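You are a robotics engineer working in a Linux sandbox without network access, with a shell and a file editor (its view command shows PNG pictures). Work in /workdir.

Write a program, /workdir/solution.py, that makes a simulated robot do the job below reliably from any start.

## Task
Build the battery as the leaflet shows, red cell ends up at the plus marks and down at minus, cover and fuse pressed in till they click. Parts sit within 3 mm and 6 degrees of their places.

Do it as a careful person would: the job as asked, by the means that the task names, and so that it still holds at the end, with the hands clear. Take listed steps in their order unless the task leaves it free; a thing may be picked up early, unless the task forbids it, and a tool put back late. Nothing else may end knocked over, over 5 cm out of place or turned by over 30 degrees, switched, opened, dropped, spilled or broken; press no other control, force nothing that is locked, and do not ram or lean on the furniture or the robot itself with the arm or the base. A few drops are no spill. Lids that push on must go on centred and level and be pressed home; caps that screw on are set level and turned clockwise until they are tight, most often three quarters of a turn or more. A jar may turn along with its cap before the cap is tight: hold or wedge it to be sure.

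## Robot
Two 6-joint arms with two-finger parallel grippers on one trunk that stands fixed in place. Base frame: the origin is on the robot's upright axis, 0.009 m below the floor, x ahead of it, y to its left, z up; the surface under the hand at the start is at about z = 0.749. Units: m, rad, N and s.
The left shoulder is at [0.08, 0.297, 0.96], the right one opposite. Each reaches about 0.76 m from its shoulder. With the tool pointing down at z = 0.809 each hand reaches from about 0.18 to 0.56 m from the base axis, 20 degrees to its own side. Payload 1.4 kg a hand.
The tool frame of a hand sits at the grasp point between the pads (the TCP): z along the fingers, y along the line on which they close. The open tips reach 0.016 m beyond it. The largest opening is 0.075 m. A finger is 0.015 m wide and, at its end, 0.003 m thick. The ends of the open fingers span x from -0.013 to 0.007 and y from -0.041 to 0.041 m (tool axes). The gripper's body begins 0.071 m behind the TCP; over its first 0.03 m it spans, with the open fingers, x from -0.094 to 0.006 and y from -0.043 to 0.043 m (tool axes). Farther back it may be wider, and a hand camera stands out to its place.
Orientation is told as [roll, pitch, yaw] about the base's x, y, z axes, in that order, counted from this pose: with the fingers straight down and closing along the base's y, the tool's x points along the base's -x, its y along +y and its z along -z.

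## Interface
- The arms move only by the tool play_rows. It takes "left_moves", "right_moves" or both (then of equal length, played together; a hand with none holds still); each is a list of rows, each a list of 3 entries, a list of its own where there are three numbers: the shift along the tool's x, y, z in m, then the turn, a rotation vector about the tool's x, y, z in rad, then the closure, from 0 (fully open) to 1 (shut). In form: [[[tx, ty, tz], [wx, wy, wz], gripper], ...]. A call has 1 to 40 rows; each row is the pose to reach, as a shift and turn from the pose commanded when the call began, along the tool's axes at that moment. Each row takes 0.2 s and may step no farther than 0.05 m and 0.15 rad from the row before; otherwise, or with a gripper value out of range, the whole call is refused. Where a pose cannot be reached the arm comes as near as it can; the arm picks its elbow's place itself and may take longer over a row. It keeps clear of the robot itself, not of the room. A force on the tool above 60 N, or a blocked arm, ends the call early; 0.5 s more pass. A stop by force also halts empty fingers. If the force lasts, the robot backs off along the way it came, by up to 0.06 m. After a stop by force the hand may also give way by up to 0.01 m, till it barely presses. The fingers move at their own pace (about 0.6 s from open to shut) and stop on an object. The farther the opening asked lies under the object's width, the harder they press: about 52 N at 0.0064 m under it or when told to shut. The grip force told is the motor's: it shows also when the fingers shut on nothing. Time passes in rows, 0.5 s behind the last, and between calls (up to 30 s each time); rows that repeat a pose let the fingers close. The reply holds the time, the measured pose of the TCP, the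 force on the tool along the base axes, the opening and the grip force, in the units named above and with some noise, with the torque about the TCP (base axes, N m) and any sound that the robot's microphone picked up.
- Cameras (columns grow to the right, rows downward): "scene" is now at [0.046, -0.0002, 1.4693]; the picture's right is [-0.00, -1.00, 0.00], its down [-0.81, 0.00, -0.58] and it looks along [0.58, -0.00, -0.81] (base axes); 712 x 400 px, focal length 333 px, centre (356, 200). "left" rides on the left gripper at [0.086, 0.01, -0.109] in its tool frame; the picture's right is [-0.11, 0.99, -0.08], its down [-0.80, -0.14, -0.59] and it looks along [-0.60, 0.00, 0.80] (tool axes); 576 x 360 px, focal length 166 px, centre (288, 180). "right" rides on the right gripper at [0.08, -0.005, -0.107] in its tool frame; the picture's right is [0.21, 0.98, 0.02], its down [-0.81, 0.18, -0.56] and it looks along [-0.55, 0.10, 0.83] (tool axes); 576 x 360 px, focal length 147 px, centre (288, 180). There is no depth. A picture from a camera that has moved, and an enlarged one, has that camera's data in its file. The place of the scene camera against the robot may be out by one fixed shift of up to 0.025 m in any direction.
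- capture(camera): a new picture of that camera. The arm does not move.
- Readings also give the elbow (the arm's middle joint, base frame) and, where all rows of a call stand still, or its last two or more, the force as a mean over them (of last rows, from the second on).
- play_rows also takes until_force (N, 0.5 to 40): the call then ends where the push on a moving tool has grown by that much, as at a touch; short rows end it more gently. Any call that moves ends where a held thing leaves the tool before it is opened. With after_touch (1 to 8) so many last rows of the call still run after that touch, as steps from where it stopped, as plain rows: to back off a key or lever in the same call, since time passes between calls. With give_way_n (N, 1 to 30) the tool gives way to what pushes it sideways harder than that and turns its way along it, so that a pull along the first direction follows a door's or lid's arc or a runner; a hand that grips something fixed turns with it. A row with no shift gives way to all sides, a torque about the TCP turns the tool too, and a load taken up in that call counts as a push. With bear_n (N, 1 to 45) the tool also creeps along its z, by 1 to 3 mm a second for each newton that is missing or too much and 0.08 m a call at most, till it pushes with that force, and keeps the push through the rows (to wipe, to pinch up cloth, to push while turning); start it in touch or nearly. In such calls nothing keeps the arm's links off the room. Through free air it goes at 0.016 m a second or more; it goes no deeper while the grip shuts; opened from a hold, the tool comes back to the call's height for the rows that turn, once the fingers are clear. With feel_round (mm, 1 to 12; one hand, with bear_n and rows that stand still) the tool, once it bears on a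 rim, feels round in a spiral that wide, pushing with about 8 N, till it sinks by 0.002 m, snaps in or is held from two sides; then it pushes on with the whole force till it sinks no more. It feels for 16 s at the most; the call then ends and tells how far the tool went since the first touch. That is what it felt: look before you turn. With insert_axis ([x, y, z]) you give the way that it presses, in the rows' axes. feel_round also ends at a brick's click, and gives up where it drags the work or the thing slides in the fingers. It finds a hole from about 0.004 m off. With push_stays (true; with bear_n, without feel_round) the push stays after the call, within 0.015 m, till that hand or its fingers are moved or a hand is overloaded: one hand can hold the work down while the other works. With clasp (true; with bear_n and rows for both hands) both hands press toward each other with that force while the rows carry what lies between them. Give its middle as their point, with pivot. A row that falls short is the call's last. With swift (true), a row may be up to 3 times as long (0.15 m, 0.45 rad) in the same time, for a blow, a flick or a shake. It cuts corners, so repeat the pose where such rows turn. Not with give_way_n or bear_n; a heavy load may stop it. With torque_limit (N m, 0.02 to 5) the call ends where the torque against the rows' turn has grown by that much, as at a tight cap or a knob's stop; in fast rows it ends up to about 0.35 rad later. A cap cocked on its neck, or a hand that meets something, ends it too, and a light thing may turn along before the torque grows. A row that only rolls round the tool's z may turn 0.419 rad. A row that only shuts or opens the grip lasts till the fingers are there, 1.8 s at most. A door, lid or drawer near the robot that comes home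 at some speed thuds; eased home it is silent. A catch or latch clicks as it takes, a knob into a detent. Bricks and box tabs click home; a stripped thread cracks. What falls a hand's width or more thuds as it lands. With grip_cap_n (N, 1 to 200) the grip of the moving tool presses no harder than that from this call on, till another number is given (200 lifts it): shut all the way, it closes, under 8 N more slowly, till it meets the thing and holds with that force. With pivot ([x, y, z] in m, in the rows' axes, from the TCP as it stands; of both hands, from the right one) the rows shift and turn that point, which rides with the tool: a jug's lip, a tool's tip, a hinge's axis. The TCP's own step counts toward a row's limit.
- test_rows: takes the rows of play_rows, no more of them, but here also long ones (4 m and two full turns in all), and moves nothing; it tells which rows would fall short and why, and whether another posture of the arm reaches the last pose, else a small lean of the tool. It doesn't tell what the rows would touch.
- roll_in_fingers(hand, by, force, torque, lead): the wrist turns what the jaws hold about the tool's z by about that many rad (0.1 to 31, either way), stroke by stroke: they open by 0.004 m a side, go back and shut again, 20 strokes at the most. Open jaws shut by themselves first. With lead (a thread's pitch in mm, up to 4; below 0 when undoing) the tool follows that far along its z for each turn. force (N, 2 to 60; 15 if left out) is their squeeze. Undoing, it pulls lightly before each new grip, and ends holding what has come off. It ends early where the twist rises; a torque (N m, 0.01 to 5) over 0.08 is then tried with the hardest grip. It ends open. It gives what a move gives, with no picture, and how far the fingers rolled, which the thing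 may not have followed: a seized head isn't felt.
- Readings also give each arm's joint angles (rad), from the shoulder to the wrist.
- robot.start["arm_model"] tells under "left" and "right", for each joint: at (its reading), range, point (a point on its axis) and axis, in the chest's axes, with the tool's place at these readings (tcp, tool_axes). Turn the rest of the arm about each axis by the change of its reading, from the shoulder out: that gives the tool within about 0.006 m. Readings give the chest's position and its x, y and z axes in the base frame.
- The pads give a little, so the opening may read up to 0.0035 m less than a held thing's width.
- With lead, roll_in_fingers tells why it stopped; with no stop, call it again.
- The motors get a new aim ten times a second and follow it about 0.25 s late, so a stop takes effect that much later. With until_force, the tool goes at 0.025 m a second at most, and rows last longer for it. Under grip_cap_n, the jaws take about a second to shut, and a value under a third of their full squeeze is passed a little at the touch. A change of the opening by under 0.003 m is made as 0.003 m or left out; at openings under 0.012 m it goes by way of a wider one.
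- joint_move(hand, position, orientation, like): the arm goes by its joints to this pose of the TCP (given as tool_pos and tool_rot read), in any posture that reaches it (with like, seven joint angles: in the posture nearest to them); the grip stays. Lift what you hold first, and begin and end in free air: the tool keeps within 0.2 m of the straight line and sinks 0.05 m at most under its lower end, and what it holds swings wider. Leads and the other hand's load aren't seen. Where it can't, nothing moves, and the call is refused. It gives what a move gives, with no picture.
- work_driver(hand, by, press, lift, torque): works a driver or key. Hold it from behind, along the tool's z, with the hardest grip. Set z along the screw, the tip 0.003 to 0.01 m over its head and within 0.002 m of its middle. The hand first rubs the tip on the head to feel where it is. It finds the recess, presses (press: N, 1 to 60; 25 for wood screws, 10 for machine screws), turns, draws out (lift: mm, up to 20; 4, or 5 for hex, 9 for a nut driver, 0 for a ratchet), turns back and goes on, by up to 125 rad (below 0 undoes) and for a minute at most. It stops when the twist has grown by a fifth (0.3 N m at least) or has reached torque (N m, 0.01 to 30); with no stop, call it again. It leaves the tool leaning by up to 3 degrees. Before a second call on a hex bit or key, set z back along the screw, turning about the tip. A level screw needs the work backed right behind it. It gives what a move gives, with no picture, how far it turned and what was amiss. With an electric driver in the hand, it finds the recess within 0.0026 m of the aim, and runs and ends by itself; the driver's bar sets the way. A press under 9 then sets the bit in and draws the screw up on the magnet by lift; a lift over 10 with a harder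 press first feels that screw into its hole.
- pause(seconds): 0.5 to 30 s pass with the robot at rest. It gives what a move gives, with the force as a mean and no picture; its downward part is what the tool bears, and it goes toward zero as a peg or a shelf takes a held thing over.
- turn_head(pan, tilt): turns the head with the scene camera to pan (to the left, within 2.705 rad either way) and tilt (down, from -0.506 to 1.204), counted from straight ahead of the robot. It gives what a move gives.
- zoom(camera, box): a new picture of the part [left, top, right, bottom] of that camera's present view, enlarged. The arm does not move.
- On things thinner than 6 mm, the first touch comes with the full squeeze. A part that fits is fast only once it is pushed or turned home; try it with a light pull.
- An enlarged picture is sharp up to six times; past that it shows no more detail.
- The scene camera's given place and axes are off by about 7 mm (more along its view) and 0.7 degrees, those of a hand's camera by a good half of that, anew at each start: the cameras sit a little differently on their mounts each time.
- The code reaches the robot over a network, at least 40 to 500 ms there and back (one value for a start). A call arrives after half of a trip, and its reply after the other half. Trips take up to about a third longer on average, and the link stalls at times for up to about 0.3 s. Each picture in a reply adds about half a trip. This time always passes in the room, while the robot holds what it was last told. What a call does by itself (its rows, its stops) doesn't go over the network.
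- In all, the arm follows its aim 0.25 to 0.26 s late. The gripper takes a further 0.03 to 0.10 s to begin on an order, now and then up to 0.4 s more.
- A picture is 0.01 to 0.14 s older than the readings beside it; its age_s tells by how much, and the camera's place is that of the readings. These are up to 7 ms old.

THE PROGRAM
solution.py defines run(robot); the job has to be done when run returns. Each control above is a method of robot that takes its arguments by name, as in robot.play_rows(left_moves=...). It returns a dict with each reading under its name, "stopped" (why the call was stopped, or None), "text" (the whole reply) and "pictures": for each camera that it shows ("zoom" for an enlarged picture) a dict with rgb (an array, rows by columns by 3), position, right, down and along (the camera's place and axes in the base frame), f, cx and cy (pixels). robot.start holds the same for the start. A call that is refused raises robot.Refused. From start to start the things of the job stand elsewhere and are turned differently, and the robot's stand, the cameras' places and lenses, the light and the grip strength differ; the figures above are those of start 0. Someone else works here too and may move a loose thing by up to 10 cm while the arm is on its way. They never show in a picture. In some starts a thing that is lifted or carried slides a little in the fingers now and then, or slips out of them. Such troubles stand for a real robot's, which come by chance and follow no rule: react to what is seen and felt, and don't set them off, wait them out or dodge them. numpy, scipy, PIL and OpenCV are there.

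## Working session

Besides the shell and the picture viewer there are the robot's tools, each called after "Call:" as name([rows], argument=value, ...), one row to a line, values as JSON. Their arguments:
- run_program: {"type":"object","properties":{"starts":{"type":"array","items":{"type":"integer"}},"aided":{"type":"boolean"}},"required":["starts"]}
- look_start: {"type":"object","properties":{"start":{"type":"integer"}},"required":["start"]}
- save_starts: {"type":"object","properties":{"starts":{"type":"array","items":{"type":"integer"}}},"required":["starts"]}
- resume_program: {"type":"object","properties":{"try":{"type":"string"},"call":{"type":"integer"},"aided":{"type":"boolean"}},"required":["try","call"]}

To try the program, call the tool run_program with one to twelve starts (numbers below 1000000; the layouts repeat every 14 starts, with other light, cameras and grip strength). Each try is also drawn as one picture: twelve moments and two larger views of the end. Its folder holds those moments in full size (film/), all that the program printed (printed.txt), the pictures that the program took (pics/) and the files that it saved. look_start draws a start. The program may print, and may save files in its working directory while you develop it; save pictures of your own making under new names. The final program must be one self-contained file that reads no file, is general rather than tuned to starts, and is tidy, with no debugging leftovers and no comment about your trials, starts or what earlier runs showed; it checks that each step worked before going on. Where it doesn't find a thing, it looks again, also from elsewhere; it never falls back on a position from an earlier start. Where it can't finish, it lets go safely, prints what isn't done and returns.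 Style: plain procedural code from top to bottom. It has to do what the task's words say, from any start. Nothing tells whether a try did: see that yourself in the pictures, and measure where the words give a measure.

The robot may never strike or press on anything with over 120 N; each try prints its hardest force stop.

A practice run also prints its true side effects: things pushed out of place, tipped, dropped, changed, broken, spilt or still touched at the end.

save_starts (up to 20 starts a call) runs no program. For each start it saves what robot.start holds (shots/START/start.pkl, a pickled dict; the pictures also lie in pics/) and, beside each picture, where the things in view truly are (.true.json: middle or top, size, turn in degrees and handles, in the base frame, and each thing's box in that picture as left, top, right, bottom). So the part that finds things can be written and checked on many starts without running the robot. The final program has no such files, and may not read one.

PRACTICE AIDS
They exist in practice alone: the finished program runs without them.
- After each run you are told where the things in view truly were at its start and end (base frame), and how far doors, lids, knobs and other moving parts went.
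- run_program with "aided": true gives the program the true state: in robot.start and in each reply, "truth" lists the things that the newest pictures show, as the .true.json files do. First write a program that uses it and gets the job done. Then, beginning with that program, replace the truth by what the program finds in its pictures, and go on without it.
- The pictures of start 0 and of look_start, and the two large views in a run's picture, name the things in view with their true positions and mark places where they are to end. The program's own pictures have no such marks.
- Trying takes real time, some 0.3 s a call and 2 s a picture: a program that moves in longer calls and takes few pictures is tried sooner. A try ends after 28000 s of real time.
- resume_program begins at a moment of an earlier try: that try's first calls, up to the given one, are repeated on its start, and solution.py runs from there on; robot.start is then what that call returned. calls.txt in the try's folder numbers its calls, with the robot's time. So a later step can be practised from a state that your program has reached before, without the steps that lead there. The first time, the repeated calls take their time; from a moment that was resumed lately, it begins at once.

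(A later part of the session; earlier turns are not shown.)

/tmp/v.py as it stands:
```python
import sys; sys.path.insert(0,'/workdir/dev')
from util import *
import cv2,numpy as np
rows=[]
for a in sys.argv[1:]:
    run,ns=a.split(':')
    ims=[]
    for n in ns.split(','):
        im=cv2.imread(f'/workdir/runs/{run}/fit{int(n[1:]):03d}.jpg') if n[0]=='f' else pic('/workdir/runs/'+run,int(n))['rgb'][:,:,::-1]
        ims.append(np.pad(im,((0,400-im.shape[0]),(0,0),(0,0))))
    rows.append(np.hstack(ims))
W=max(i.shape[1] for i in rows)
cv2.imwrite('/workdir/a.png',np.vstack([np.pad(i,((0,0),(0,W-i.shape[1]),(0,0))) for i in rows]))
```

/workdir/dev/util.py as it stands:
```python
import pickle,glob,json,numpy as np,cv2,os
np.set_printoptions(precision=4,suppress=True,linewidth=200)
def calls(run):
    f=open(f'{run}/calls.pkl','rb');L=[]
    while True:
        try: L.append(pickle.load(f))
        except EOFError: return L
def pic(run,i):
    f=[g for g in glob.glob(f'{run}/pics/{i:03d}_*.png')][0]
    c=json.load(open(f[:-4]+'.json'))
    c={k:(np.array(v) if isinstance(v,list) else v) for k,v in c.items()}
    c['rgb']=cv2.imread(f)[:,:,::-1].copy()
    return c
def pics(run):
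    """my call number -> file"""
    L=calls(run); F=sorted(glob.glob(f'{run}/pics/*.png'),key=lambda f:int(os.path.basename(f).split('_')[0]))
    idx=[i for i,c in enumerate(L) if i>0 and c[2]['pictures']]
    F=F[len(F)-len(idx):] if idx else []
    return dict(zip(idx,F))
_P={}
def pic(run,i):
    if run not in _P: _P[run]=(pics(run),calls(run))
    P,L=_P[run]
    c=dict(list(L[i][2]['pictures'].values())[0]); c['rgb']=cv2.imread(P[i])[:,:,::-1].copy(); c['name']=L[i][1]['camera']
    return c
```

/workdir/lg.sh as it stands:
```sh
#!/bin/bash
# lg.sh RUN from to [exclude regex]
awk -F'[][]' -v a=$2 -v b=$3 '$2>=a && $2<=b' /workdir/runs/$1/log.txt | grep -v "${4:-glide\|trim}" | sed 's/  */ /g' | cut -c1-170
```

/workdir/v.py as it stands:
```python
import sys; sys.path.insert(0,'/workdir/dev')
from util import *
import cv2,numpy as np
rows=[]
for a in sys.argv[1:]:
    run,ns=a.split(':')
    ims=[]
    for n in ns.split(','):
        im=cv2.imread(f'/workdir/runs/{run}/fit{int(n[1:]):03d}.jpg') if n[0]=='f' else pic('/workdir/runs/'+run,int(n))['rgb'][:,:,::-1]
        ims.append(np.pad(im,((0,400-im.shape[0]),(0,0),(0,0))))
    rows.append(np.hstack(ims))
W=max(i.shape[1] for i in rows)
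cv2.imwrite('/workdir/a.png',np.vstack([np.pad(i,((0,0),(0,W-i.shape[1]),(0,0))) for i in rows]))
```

```bash
cd /workdir && cat src/5_shapes.py; for f in runs/0{29,30,36,41}_start*/log.txt; do awk -v f=$f '/PLAN/{p=($3=="cover" && $6=="False")?$0:""} /gripped 0/{if(p) print substr(f,6,12),p,$0}' $f; done | sed 's/  */ /g' | cut -c1-170
```

```text
# ---------------------------------------------------------------- shapes

# A part's y runs along the battery and its z points up as it is built in; a cell's z points to its red end.

def prism(x, y, radius, low, high):
    return np.vstack([circle(x, y, z, radius, 12)[:, :3] for z in (low, high)])


def block(x, y, dx, dy, low, high):
    return corners((x - dx, y - dy, low), (x + dx, y + dy, high))


BOARD_THICKNESS, HANDLE_V, HANDLE_TOP = 12.0, 289.0, 36.0
COVER_TOP, SOCKET_TOP = 69.5, 77.5
BOARD = block(0, 0, 140, 300, -BOARD_THICKNESS, 0)
FIXTURES = ([block(0, 0, 23.5, 56.5, 0, BASE_TOP), block(0, 0, 26.5, 59.5, 0, 17.5), block(0, 0, 33, 66, 0, 6),
             block(0, 64, 8, 5, 0, 14), block(-100, -180, 6, 13, 0, 8), BOARD]
            + [block(0, v, 58, 5, HANDLE_TOP - 8, HANDLE_TOP) for v in (-HANDLE_V, HANDLE_V)]
            + [block(u, v, 25, 4, 0, 8) for u in (-20, 70) for v in (-146, -234)]
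            + [prism(u, v + 50 * k, 13, 0, 13.5) for u, v, n in ((-110, 105, 4), (-65, 130, 3), (-20, 105, 3)) for k in range(n)])
SOLIDS = {"cell": [prism(0, 0, 9, -32.2, 32.2)],
          "spacer": [block(0, 0, 23.5, 56.5, 0, 10.5), prism(0, 33, 2, 10.5, 17.5), prism(0, -33, 2, 10.5, 17.5)],
          "contact board": [block(0, 0, 21, 54, 0, 1.6), block(0, 0, 8, 16, 1.6, 10.6)],
          "cover": [block(0, 0, 26.5, 59.5, 0, COVER_TOP), block(0, 0, 6.15, 13.1, COVER_TOP, SOCKET_TOP)],
          "fuse": [block(0, 0, 2.3, 9.4, 7, 18.9), block(0, 4.8, 0.45, 2.6, 0, 7), block(0, -4.8, 0.45, 2.6, 0, 7)]}
# For each kind: the height of its origin when built in, and how much higher it begins to engage,
# clears all that is built before it, and is in far enough to be let go.
SEATS = {"cell": (36.6, 21.9, 65.0, 17.0), "spacer": (61.5, 8.0, 8.0, 3.5), "contact board": (72.0, 7.0, 7.0, 3.5),
         "cover": (18.0, 54.0, 66.0, 5.0), "fuse": (88.5, 7.0, 9.0, 5.5)}
# Let go upright in the mouth of its socket, the fuse would topple. So it goes in leaning, one blade first.
FUSE_LEANING = np.array([0.2, 3.3, 0]), rx(0.3)
TEAL, ORANGE, GREEN, BLUE = np.array([[-0.7, 0.7, 0], [0.8, -0.4, -0.4], [-0.5, 1, -0.5], [-0.4, -0.4, 0.8]])
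ANY = np.zeros(3)


def outward(outline, eye, middle):
    """Turns the outline's directions so that, seen from the eye, the middle is on its inside."""
    sign = np.sign((np.cross(outline[:, 3:6], eye - outline[:, :3]) * (outline[:, :3] - middle)).sum(1))
    return np.c_[outline[:, :3], outline[:, 3:6] * sign[:, None], outline[:, 6:]]


def block_outline(solid, eye, step, change, creases=0, bevel=0.0):
    """The block's silhouette, and its inner edges with so many steps from point to point."""
    ends, lines = (solid.min(0) + bevel, solid.max(0) - bevel), []
    facing = eye < ends[0], eye > ends[1]
    for axis, i, j in itertools.product(range(3), (0, 1), (0, 1)):
        a, b = (axis + 1) % 3, (axis + 2) % 3
        points, out = np.array(ends), np.zeros(3)
        points[:, a], points[:, b], out[a], out[b] = ends[i][a], ends[j][b], 2 * i - 1, 2 * j - 1
        across = np.cross(np.eye(3)[axis], eye - points[0])
        if facing[i][a] != facing[j][b]:
            lines.append(line(*(points + bevel * unit(across * (across @ out))), step, change))
        elif creases and facing[i][a]:
            lines.append(line(*(points + bevel * unit(out)), creases * step))
    return outward(np.vstack(lines), eye, solid.mean(0))


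def cell_outline(eye):
    near_end, edge = np.sign(eye[2]), np.arccos(9 / max(norm(eye[:2]), 10))
    lines = []
    for side in (-1, 1):
        x, y, _ = rz(heading(eye) + side * edge) @ [9, 0, 0]
        lines += [line((x, y, -31), (x, y, 24), 3, -GREEN), line((x, y, 25), (x, y, 31.5), 3, TEAL)]
        rim = circle(0, 0, 32.25 * side, 8.75, 24, TEAL if side > 0 else -GREEN)
        toward = rim[:, :2] @ eye[:2] > 0
        lines.append(rim[~toward if side == near_end and abs(eye[2]) > 32.5 else toward])
    band = circle(0, 0, 24.5, 9, 24, -TEAL)
    disc = circle(0, 0, 32.5 * near_end, 4.0 if near_end > 0 else 7.2, 16, -TEAL * near_end)
    return np.vstack([outward(np.vstack(lines), eye, np.zeros(3)), outward(disc, eye, (0, 0, 32.5 * near_end)),
                      outward(band[band[:, :2] @ unit(eye[:2]) > 2], eye, (0, 0, -1000))])


def part_outline(part, eye):
    """The edges that the part shows to an eye at this place in its own frame."""
    kind, solids = part["kind"], SOLIDS[part["kind"]]
    if kind == "cell":
        return cell_outline(eye)
    if kind == "spacer":
        return np.vstack([block_outline(solids[0], eye, 4, -ORANGE)]
                         + [circle(u, v, 10.5, 6.15, 10, (1, 0, -0.5)) for u, v in POCKETS])
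    if kind == "contact board":
        return np.vstack([block_outline(solids[0], eye, 3, -GREEN), block_outline(solids[1], eye, 3, (0, 1, 0))]
                         + [rectangle(u, v, 1.7, 3.8, 8.2, 5, GREEN) for u in (-14.6, 14.6) for v in range(-40, 41, 20)])
    if kind == "cover":
        outline = np.vstack([block_outline(solids[0], eye, 4, ANY, 1.5, 1.5), block_outline(solids[1], eye, 2, ANY, 1),
                             rectangle(0, 0, SOCKET_TOP, 2.0, 9.0, 2, BRIGHTER)])
        on_ledge = np.abs(within(KIT["board"], at(part["pose"], outline[:, :3])) - SEATS[kind][0] * UP) < (30, 63, 4)
        return outline[~on_ledge.all(1)]
    metal = (-1, 0, 0.5) if 0 < within(KIT["board"], part["pose"][0])[2] < 5 else ANY
    return np.vstack([block_outline(solids[0], eye, 1.5, -BLUE)] + [block_outline(s, eye, 1.5, metal) for s in solids[1:]])


def solids_of(parts):
    return [at(part["pose"], solid) for part in parts for solid in SOLIDS[part["kind"]]]


def fixtures(sunk=0.0):
    return [at(KIT["board"], solid - sunk * UP) for solid in FIXTURES]


def others(part):
    return [other for other in KIT["loose"] + KIT["built"] if other is not part]


def built(kind):
    return [part for part in KIT["built"] if part["kind"] == kind]


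def finger(side, opening, sections):
    return np.array([(x, side * (opening / 2 + y), z) for z, low, high, thick in sections for x in (low, high) for y in (0, thick)])


def gripper_solids(hand, opening):
    """The fingers, the body and the camera, in the tool's frame."""
    sections = [(TIP[2], -0.0065, 0.006, 0.003), (-0.012, -0.034, 0.007, 0.008), (-0.055, -0.095, 0.008, 0.024), (-0.075, -0.095, 0.008, 0.026)]
    camera, axes = ARM[hand]["mount"]
    return ([finger(side, opening, piece) for piece in (sections[:2], sections[1:]) for side in (-1, 1)]
            + [corners((-0.095, -0.046, -0.18), (0.008, 0.046, -0.064)), camera + corners((-0.013, -0.013, -0.025), (0.013, 0.013, 0)) @ axes.T])


def hand_solids(hand, pose):
    return [pose[0] + solid @ pose[1].T for solid in gripper_solids(hand, ARM[hand]["width"])]


def arm_solids(hand, camera):
    """What of this arm can stand in the way of that camera."""
    q, solids = ARM[hand]["q"], hand_solids(hand, true_pose(hand))
    if camera == hand:
        return solids[:-1]
    joint = shoulder(hand)
    for length, angle in ((UPPER_ARM, q[1]), (FOREARM, q[1] + q[2] - CRANK), (WRIST, q[1:4].sum())):
        axes = rz(q[0]) @ ry(angle)
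        solids.append(joint + corners((-0.045, -0.045, -0.04), (0.045, 0.045, length + 0.04)) @ axes.T)
        joint = joint + length * axes[:, 2]
    return solids


def hidden(eye, points, solids, behind=False):
    """Which points have one of the convex solids between them and the eye, or also behind them."""
    rays = eye - points
    rays /= np.linalg.norm(rays, axis=1, keepdims=True)
    out = np.zeros(len(points), bool)
    for solid in solids:
        if np.linalg.norm(np.cross(solid.mean(0) - points, rays), axis=1).min() > norm(np.ptp(solid, axis=0)) * 0.7:
            continue
        hull = ConvexHull(solid)
        planes, bevel = hull.equations, max(2e-4, 0.008 * np.cbrt(hull.volume))
        rate = rays @ planes[:, :3].T + 1e-12
        t = -(points @ planes[:, :3].T + planes[:, 3] + bevel) / rate
        enter, leave = np.where(rate < 0, t, -1).max(1), np.where(rate > 0, t, 9).min(1)
        out |= (leave > enter) & (behind | (leave > 0)) & (enter < np.linalg.norm(eye - points, axis=1))
    return out


def middle_of(part):
    return at(part["pose"], SOLIDS[part["kind"]][0].mean(0))


def on_board(points):
    return np.all(np.abs(within(KIT["board"], points)[..., :2]) < (140, 300), axis=-1)


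def over_battery(points, margin=0):
    return np.all(np.abs(within(KIT["board"], points)[..., :2]) < (26 + margin, 59 + margin), axis=-1)


def floor_height(points, in_pocket=False):
    """The height of the battery, the board or the table under these points."""
    battery = BASE_TOP - in_pocket * SEATS["cell"][1]
    for part in KIT["built"][len(POCKETS) - 1:]:
        battery = SEATS[part["kind"]][0] + SOLIDS[part["kind"]][0][:, 2].max()
    return KIT["board"][0][2] + KIT["scale"] * (battery * over_battery(points) - BOARD_THICKNESS * ~on_board(points))


029_start106 [505] PLAN cover left 12.9 False 0 29 0.071 [ 74. 190. 26.] [-100. -127. 26.] [515] gripped 0.0706 0.0714 [ 0.3 -0.4 1.2]
029_start111 [531] PLAN cover right 8.9 False 0 15 0.026 [ 63. 227. 26.] [-100. -92. 0.] [540] gripped 0.0255 0.0262 [ 1.7 -0.8 0.8]
029_start99/ [483] PLAN cover left 11.1 False 0 25 0.025 [ 34. 134. 26.] [ 58. 155. 26.] [495] gripped 0.024 0.0249 [ 1. 0.7 -3.3]
030_start115 [515] PLAN cover left 12.9 False 0 25 0.026 [ -5. 188. 26.] [ 75. 220. 27.] [521] gripped 0.025 0.026 [-1. 1. -2.2]
030_start115 [534] PLAN cover right 8.9 False 0 15 0.026 [ 74. 220. 26.] [-100. -92. 0.] [542] gripped 0.0253 0.026 [ 0.4 -0.9 -0.7]
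030_start118 [480] PLAN cover right 8.7 False 0 15 0.027 [100. 227. 26.] [ -90. -115. 0.] [486] gripped 0.0265 0.0269 [ 1. -0.5 -1.2]
036_start135 [518] PLAN cover right 15.2 False 0 27 0.072 [ 49. 122. 26.] [-100. -127. 27.] [526] gripped 0.0706 0.0716 [ 0.7 1.5 -3.3]
036_start137 [501] PLAN cover right 8.7 False 0 15 0.027 [106. 195. 26.] [ -90. -115. 0.] [508] gripped 0.0264 0.0269 [-1.9 3.1 -1.8]
036_start139 [545] PLAN cover right 8.8 False 0 15 0.026 [ 64. 227. 26.] [-100. -92. 0.] [551] gripped 0.0257 0.0262 [ 1.5 -0.1 -0.6]
041_start143 [506] PLAN cover left 13.2 False 0 25 0.026 [ -5. 187. 26.] [ 75. 220. 27.] [517] gripped 0.0 0.026 [-0.1 2.6 3.8]
041_start144 [495] PLAN cover right 9.2 False 0 16 0.027 [ 83. 210. 26.] [-100. -92. 0.] [502] gripped 0.0263 0.0269 [-4.3 -1. -3.1]
041_start146 [528] PLAN cover right 8.7 False 0 15 0.027 [100. 227. 26.] [ -90. -115. 0.] [536] gripped 0.0262 0.0269 [ 1.8 -0.8 -0.4]
041_start148 [475] PLAN cover left 12.8 False 0 28 0.072 [ 75. 190. 26.] [-100. -127. 27.] [489] gripped 0.0704 0.0715 [0.5 0.3 0.2]
041_start149 [476] PLAN cover right 14.9 False 0 38 0.072 [ 49. 122. 26.] [ 58. 160. 26.] [486] gripped 0.0707 0.0716 [-1.1 -1.7 -2.8]
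041_start153 [519] PLAN cover right 8.9 False 0 15 0.026 [ 63. 227. 26.] [-100. -92. 0.] [527] gripped 0.0257 0.0262 [ 1.6 -1.3 0.5]
```

```bash
cd /workdir; cat brief.sh; ./brief.sh 041 | grep -v "wedging\|TEXT heard" | cut -c1-130 | awk '/start14[13]/{s=1} /start1(42|44|46|47|48|49|52|53)/{s=0} !s' | head -120; grep -h "found cover" runs/0{29,30,36,41}_start*/log.txt | awk '{printf "%s/%s ", $(NF-2),$(NF-1)}'
```

```text
#!/bin/bash
# brief.sh RUN : notable lines of a run
for r in "$@"; do for d in /workdir/runs/$r*; do echo "== $d $(tail -1 $d/log.txt | cut -c1-200)"
grep -v "glide\|trim\|slid\|STATE\|guesses\|sight\|board 0\|entering\|gripped 0\|at grasp\|press [0-9]\|lowered 2\|let go True\|\] fit\|found\|calibrated" $d/log.txt | sed 's/  */ /g' | awk '/PLAN cell.*True/{p=$0;next} /SEATED cell/{n++; p=""; next} {if(p)print p; p=""; print}' | cut -c1-130; done; done
== /workdir/runs/041_start142 [653] The battery is built.
[68] BOARD [-1.8 1.6 0. ] [ 0. 0. -0.5]
[287] PLAN cell left 3.5 True 0.013 4 0.019 [-94. 290. 32.] [-11. -0. 37.]
[308] lowered 1 [ 0.6 0.2 -13.8] 0.013
[381] PLAN cell left 3.6 True 0.013 24 0.019 [-119. 226. 32.] [-11. -22. 37.]
[405] lowered 1 [ 0.6 -0.6 -15.6] 0.013
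[415] PLAN spacer right 3.0 True 0 2 0.049 [ -19. -176. 5.] [ 0. 0. 61.]
[443] SEATED spacer [0.1 0.3 0.1] [-0.2 -0.1]
[446] PLAN contact board right 2.9 True 0 9 0.017 [ 73. -176. 2.] [ 0. 0. 72.]
[475] SEATED contact board [-0.3 -0.1 -0.3] [2.1 0. ]
[478] PLAN cover left 3.3 True 0 3 0.055 [103. 169. -0.] [ 0. 0. 18.]
[504] lowered 1 [ -0.8 -1.7 -53. ] 0
[505] lowered 0 [ 0.2 -2.7 -45.2] 0
[506] lowered 0 [ 0.3 -1.2 -18. ] 0
[507] lowered 0 [-0.8 -1.6 -0.3] 0
[514] SEATED cover [-0.4 1. 1.2] [ 0.3 -0.1]
[528] pressed 35 1 -1.0
[535] SEATED cover [-0.6 0.8 -0.1] [ 0.4 -0.1]
[538] PLAN fuse right 8.7 False 0 13 0.02 [-115. -204. 2.] [-120. 73. 2.]
[560] PLAN fuse left 6.0 True 0.0052 1 0.02 [-122. 71. 2.] [ 0. 4. 88.]
[598] wedged True [-0.2 1.5 3.4] [ 2.4 -16.1]
[606] SEATED fuse [-0.4 -0. 3.6] [ 1.2 -8.8]
[622] pressed 50 1 -1.0
[629] SEATED fuse [-0.4 0.3 1. ] [ 1.4 -0.2]
[653] BOARD [ 3.7 -2.1 0. ] [0. 0. 0.3]
[653] The battery is built.
== /workdir/runs/041_start144 [721] The battery is built.
[48] PLAN fuse right 4.2 False 0 31 0.015 [-151. -166. 7.] [ -95. -240. 19.]
[88] BOARD [0.3 1.9 0. ] [ 0. 0. -0.1]
[435] PLAN spacer right 3.0 True 0 2 0.048 [ -33. -186. 6.] [ 0. 0. 62.]
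[462] SEATED spacer [-0.5 0.3 0.6] [-0.1 -0. ]
[465] PLAN contact board right 3.1 True 0 9 0.016 [ 53. -179. 2.] [ 0. 0. 72.]
[492] SEATED contact board [-1. 0.6 0.2] [ 1.5 -0.1]
[495] PLAN cover right 9.2 False 0 16 0.027 [ 83. 210. 26.] [-100. -92. 0.]
[516] PLAN cover right 2.8 True 0 3 0.054 [-100. -93. -0.] [ 0. 0. 18.]
[548] SEATED cover [-0.7 0.8 1.3] [ 0.3 -0.1]
[560] pressed 30 1 -1.0
[567] SEATED cover [-0.8 0.5 0.2] [ 0.3 -0.1]
[570] PLAN fuse right 14.0 False 0 27 0.019 [ -96. -240. 19.] [ -95. -240. 19.]
[593] PLAN fuse right 10.7 False 0 7 0.019 [ -97. -241. 19.] [-103. -43. 2.]
[614] PLAN fuse right 5.8 True 0.0052 1 0.019 [-102. -39. 2.] [-0. 4. 89.]
[663] wedged True [-0.1 2. 4.1] [ 0.8 -16.3]
[671] SEATED fuse [-0.6 -0.6 3.8] [ 0.9 -6.9]
[685] pressed 40 1 -1.0
[692] SEATED fuse [-0.3 0.3 0.5] [ 0.8 -0. ]
[721] BOARD [ 4.7 -1.3 0. ] [0. 0. 0.4]
[721] The battery is built.
== /workdir/runs/041_start146 [689] The battery is built.
[66] BOARD [-0.4 1. 0. ] [ 0. 0. -0.1]
[290] PLAN cell left 3.5 True 0.013 4 0.018 [-67. 230. 32.] [-11. 0. 37.]
[298] TEXT stopped in row 8 (left hand): the held thing left the tool; the commanded pose is now the measured one
[298] A move was stopped: stopped in row 8 (left hand): the held thing left the tool; the commanded pose is now the measured one
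[300] The cell was not gripped.
[372] PLAN cell left 3.5 True 0.013 24 0.018 [-21. 155. 32.] [-11. 22. 37.]
[398] lowered 1 [ 1.6 -1.9 -23. ] 0.013
[399] lowered 0 [ 1. -1.6 -21.4] 0.013
[400] The cell did not go in.
[462] PLAN spacer right 3.2 True 0 2 0.048 [ 69. -193. 4.] [ 0. 0. 62.]
[492] SEATED spacer [-0.4 0.1 0.5] [-0.1 -0.1]
[495] PLAN contact board right 2.7 True 0 9 0.016 [ -31. -187. 3.] [ 0. 0. 72.]
[525] SEATED contact board [-0.7 -0.3 -0. ] [1.7 0.1]
[528] PLAN cover right 8.7 False 0 15 0.027 [100. 227. 26.] [ -90. -115. 0.]
[550] PLAN cover right 2.8 True 0 3 0.054 [ -91. -114. -0.] [ 0. 0. 18.]
[581] SEATED cover [-0.9 0.5 0. ] [ 0.5 -0.1]
[584] PLAN fuse right 11.6 False 0 19 0.019 [-132. -229. 2.] [-103. -115. 2.]
[604] PLAN fuse right 5.8 True 0.0052 1 0.019 [-105. -117. 2.] [-0. 4. 89.]
[635] wedged True [0.1 1.7 3.7] [ -0.7 -15.3]
[643] SEATED fuse [-0.4 0.2 3.8] [ 0.2 -10.3]
[660] pressed 55 1 -1.0
[667] SEATED fuse [-0.3 -0.4 0.4] [1.4 0.4]
[689] BOARD [ 2.1 -1.4 0. ] [ 0. 0. -0.]
[689] The battery is built.
== /workdir/runs/041_start147 [683] The battery is built.
[67] BOARD [-0.4 1. 0. ] [ 0. 0. -0.1]
[431] PLAN spacer right 3.4 True 0 9 0.048 [ -46. -173. 4.] [ 0. 0. 62.]
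[458] SEATED spacer [-0.4 -0.2 0.5] [-0.1 0.1]
[461] PLAN contact board right 3.0 True 0 9 0.016 [ 63. -197. -0.] [ 0. 0. 72.]
[495] SEATED contact board [-0.9 -0.5 0.1] [1.5 0.1]
[498] PLAN cover left 7.6 True 0 21 0.027 [ 95. 209. 26.] [ 0. 0. 18.]
[529] SEATED cover [-0.5 0.1 1.4] [ 0.2 -0.1]
[543] pressed 45 1 -1.0
[550] SEATED cover [-0.9 0.3 0.2] [ 0.3 -0.1]
[553] PLAN fuse right 11.6 False 0 17 0.019 [-107. -118. 2.] [-106. -246. 2.]
[575] PLAN fuse right 5.5 True 0.0052 0 0.019 [-110. -246. 2.] [-0. 3. 89.]
[587] The fuse was not gripped.
[594] PLAN fuse right 5.6 True 0.0052 1 0.019 [-110. -246. 2.] [-0. 3. 89.]
[631] wedged True [-0.2 1.8 3.7] [ -0.1 -15.9]
[639] SEATED fuse [-0.7 1.8 4. ] [ 1.5 -18.8]
[654] pressed 45 1 -1.0
[661] SEATED fuse [-0.4 0.6 0.5] [ 1.3 -0.5]
[683] BOARD [ 4.2 -2.2 0. ] [ 0. 0. -0.3]
[683] The battery is built.
== /workdir/runs/041_start148 [676] The battery is built.
[66] BOARD [-3.8 3.7 0. ] [0. 0. 0.]
[414] PLAN spacer right 3.0 True 0 2 0.048 [ -7. -176. 8.] [ 0. 0. 62.]
[443] SEATED spacer [-0.2 -0. 0.5] [-0.1 -0. ]
[446] PLAN contact board right 2.8 True 0 9 0.016 [ 82. -178. 5.] [ 0. 0. 72.]
[472] SEATED contact board [0.3 0.2 0. ] [ 1.8 -0.1]
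[475] PLAN cover left 12.8 False 0 28 0.072 [ 75. 190. 26.] [-100. -127. 27.]
[502] PLAN cover right 6.2 True 0 22 0.027 [ -96. -126. 27.] [ 0. 0. 18.]
[536] SEATED cover [-0.3 0. 1.4] [0.2 0.3]
[553] pressed 55 1 -1.0
[560] SEATED cover [-0.4 0.2 0.1] [0.3 0.1]
[563] PLAN fuse right 8.8 False 0 13 0.019 [-118. -236. 2.] [ -96. -104. 2.]
[583] PLAN fuse right 5.9 True 0.0052 1 0.019 [ -97. -106. 2.] [ 0. 4. 89.]
[622] wedged True [-0.5 3. 5. ] [ -0.3 -16.5]
[630] SEATED fuse [-0.2 -0. 3.4] [ 0.8 -7.8]
[644] pressed 40 1 -1.0
[651] SEATED fuse [-0.3 0.4 0.4] [1.6 0. ]
[676] BOARD [ 8.9 -3.8 0. ] [ 0. 0. -0.1]
[676] The battery is built.
== /workdir/runs/041_start149 [670] The battery is built.
[67] BOARD [-0.5 2.6 0. ] [0. 0. 0.1]
[415] PLAN spacer right 3.0 True 0 2 0.048 [ -20. -175. 7.] [ 0. 0. 62.]
[442] SEATED spacer [-0.2 -0.3 0.4] [-0.2 -0. ]
[445] PLAN contact board right 2.6 True 0 9 0.016 [ 78. -184. 12.] [ 0. 0. 72.]
[473] SEATED contact board [-0.6 -0.5 -0.1] [1.7 0.1]
[476] PLAN cover right 14.9 False 0 38 0.072 [ 49. 122. 26.] [ 58. 160. 26.]
[499] PLAN cover right 6.9 True 0 21 0.027 [ 56. 161. 26.] [ 0. 0. 18.]
[506] The cover was not gripped.
304/58 30/0 48/1 43/1 355/26 306/41 276/8 424/38 451/23 222/11 303/63 391/36 436/27 421/40 312/52 459/8 242/37 252/117 371/78 371/43 401/58 314/35 262/2 430/45 218/15 160/71 140/49 167/64 176/57 169/63 234/173 138/49 331/33 368/27 415/45 360/21 273/10 402/47 302/48 
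```

```bash
cd /workdir && ./lg.sh 041_start149 499 530 zzzz | head -32; ./lg.sh 041_start147 575 588 zzzz; ./lg.sh 036_start135 498 526 zzzz | grep -v trim; python3 v.py 041_start149:f502 041_start147:f578 041_start143:f545
```

```text
[499] PLAN cover right 6.9 True 0 21 0.027 [ 56. 161. 26.] [ 0. 0. 18.]
[500] glide right [ 4. -5. 17. -8. -0. 1.] [-2.7 1.4 -1.5] [ 1. 1. 1. -1. -1. 1.] [0.8 0.4 2.3] 0.041
[502] fit cover s147/176 s80/101 r130/206 r31/53 moved [ 0.4 -0.3 -1. ] [-0.3 -0.3 0. ] [ -6. -1. 4. 2. -11. -7.]
[503] glide right [-1. 2. 2. -1. 1. -4.] [-0.4 -0.7 -1.4] [ 1. 1. 1. -1. 1. 1.] [ 0.3 -0.2 1.1] 0.041
[503] trim right 2.07 [-10.7 -0. 0. ] [ 359.8 1313.4 708.9 1170.9 -647.3 1481.5]
[504] trim right 1.67 [ -0. -13.7 0. ] [ 357.4 1308.1 729.7 1143.6 -648.2 1481.1]
[505] trim right 0.83 [-0. -7. 0.] [ 356.1 1311.4 725.3 1146. -661.1 1479.5]
[506] glide right [-0. -2. 20. -1. 2. -1.] [-3.9 -1.8 -4. ] [0. 1. 0. 0. 0. 0.] [-2.4 -1.7 2. ] 0.041
[506] at grasp [-3.4 -4.5 2.6]
[506] The cover was not gripped.
[509] glide right [-2. -7. -0. -8. -0. -3.] [ 2.9 -0.2 3.3] [-1. -1. -1. 1. 0. -1.] [ 0.5 0.5 -0.6] 0.041
[510] glide right [ 1. 1. -7. 0. 2. 1.] [ 1. -1.1 1.4] [-1. -1. 1. -1. 1. -1.] [ 1.9 -0.9 0.5] 0.041
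[513] fit contact board s217/231 s203/266 l117/207 l326/380 r197/221 r239/309 moved [-0.6 -0.4 -0.1] [-0.1 1.6 -0. ] [-2. -5. 11. -6. -1. 0.]
[513] SEATED contact board [-0.6 -0.5 -0.1] [1.6 0.1]
[513] STATE 12
[516] PLAN cover right 6.9 True 0 22 0.027 [ 56. 161. 26.] [ 0. 0. 18.]
[517] glide right [ 3. -4. 22. -9. 2. -3.] [-3.3 -0.1 -3.4] [ 1. 1. 1. -1. 1. 1.] [ 0.8 -0.2 0.8] 0.041
[519] fit cover s136/176 s80/103 r157/181 r35/66 moved [-0.4 -0.6 -0.1] [-0.3 -0.4 -0.3] [ 7. -12. -0. 13. 16. 8.]
[520] glide right [-4. 7. 3. 5. 0. -4.] [-1.6 -2.8 -3.8] [ 1. 1. 1. -1. -1. 1.] [-1.1 -0.3 1.3] 0.041
[520] trim right 3.76 [-18. -15.9 0. ] [ 369.2 1282.9 740.9 1165.1 -569.4 1501.8]
[521] trim right 0.91 [-0. -7. -0.] [ 367. 1281.6 740. 1148.7 -586.5 1501. ]
[522] glide right [-2. 10. -2. -7. 1. 1.] [ 0.6 -0.7 -4.6] [0. 1. 0. 0. 0. 0.] [-2.6 -0.4 0.7] 0.041
[522] at grasp [-4.2 0.2 3. ]
[523] gripped 0.0258 0.027 [-4.1 0.2 3. ]
[524] glide right [-1. -5. 12. -3. 1. -2.] [-1.3 -1. -0.7] [ 0. -1. -1. 1. 0. 0.] [ 0. 0. -1.7] 0.0258
[525] glide right [-0. -6. 8. 5. -8. -7.] [-2.4 -1.6 -1.7] [ 1. 1. 1. -1. 1. -1.] [ 0.5 -0.1 0.5] 0.0258
[528] slid [2. 0. 1.] 1.4
[528] fit cover s5/14 s39/44 l190/217 l315/367 r178/204 r14/14 moved [ 1.4 0.9 -2. ] [ 0.1 -1.9 -0. ] grip change [ 2.1 -0.4 0.3] [ 2. -2. 2. 0. 2. 10.]
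[529] glide right [ 1. -4. 1. 8. -7. 0.] [-1.7 -0.2 -0.6] [-1. 1. 1. -1. -1. 0.] [-0.9 0.4 1.1] 0.0258
[575] PLAN fuse right 5.5 True 0.0052 0 0.019 [-110. -246. 2.] [-0. 3. 89.]
[576] glide right [ 3. -2. -3. -6. 1. 7.] [ 2.5 0.9 -0.4] [ 1. 1. -1. -1. 1. 1.] [-2.2 -0.7 1.1] 0.0313
[578] guesses [0.57 0.1 ]
[578] fit fuse s62/78 s21/22 r45/74 r10/10 moved [0.3 0.1 0.3] [-1.1 -0.2 0.5] [ 1. -3. -5. 9. 2. 1.]
[579] glide right [-0. -3. 8. -0. -2. -5.] [-2.4 0. 0.3] [-1. 1. 1. -1. 1. -1.] [0.3 0.7 1.1] 0.0313
[579] trim right 7.65 [-22.2 0. 0. ] [ 44.8 852.2 1784.7 1080.2 267. -477.4]
[580] trim right 7.09 [-20.6 0. 0. ] [ 45.4 849.9 1786.7 1076.4 265.5 -476.6]
[581] trim right 7.09 [-20.7 0. 0. ] [ 45.7 849.9 1786.9 1076.4 265.6 -478. ]
[582] trim right 7.09 [-20.7 0. 0. ] [ 45.7 849.9 1786.9 1076.4 265.6 -478. ]
[583] trim right 7.0 [-20.4 5.1 0. ] [ 46.5 850.2 1786.2 1076.9 265.1 -477.3]
[584] trim right 6.28 [-18.2 -0. 0. ] [ 45.3 850. 1785.6 1075. 270. -477.3]
[585] trim right 6.07 [-17.7 -0. 0. ] [ 46.3 850.2 1785.8 1074.4 270.6 -478.2]
[587] glide right [ -0. -13. -3. 14. 7. -0.] [ 1.4 -1.2 5.4] [0. 1. 0. 0. 0. 0.] [-0.4 0.9 4.8] 0.0313
[587] at grasp [ 6.4 1.4 -1.8]
[587] The fuse was not gripped.
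[500] PLAN cover right 14.6 False 0 38 0.072 [ 49. 122. 26.] [ 58. 160. 27.]
[501] glide right [ 4. 5. 6. 0. 1. -1.] [-2.8 0.1 -4.5] [ 1. 1. 1. -1. 1. 1.] [ 0.5 -0.3 0.2] 0.0749
[503] fit cover s59/95 s79/94 r123/129 r7/10 moved [ 1.3 0. -0.2] [ 0. 0.8 -0.4] [ 0. -4. 4. -2. 6. 2.]
[504] glide right [-2. 3. -3. 5. -1. 3.] [-0.4 -1.2 -1.1] [ 1. 1. -1. -1. -1. 1.] [-4.5 -3.4 0.1] 0.0749
[510] glide right [ -1. -11. 2. -4. -2. -1.] [1.6 1. 5.6] [0. 1. 0. 0. 0. 0.] [-0.4 -0.5 3.7] 0.0749
[511] glide right [ -2. -18. -18. 13. -20. 1.] [ 1.9 3.9 14.9] [ 1. 0. 1. -1. 1. 0.] [4. 1.6 6.7] 0.0749
[511] at grasp [-10.4 -2.5 -11.1]
[511] The cover was not gripped.
[514] glide right [-1. -7. 11. -6. 2. -1.] [ 0.4 -1. 0.6] [-1. -1. -1. 1. 0. -1.] [-0.7 -0.4 -1.5] 0.0749
[515] glide right [ 3. -2. -2. -1. 1. -2.] [0.9 0.3 0.9] [-1. -1. 1. 1. -1. -1.] [ 1.4 -1.2 1.1] 0.0749
[515] STATE 12
[518] PLAN cover right 15.2 False 0 27 0.072 [ 49. 122. 26.] [-100. -127. 27.]
[519] glide right [ 6. -3. 19. -9. 4. -0.] [-3.5 0.6 -3.9] [ 1. 1. 1. -1. 1. 1.] [-1. -0.8 1.4] 0.0749
[521] fit cover s94/107 s75/91 r112/143 r21/43 moved [ 1.2 -0.1 -1.5] [-0.1 -0.6 -0.5] [ 8. -9. 5. -0. 11. 9.]
[522] glide right [ 4. -0. 2. 0. -1. -6.] [-2. 1.2 -0.4] [ 1. 1. 1. -1. 0. -1.] [0.4 0.2 1.3] 0.0749
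[524] glide right [-0. -4. 4. -0. -4. 0.] [-0.6 0.2 1.3] [0. 1. 0. 0. 0. 0.] [-1.7 0.1 1.1] 0.0749
[525] glide right [ 0. -5. -3. 1. 2. -3.] [1.1 0.4 3.3] [-1. 0. 1. -1. -1. 1.] [ 0.5 -0.4 0.8] 0.0749
[525] at grasp [ 0.7 1.1 -3.1]
[526] gripped 0.0706 0.0716 [ 0.7 1.5 -3.3]
```

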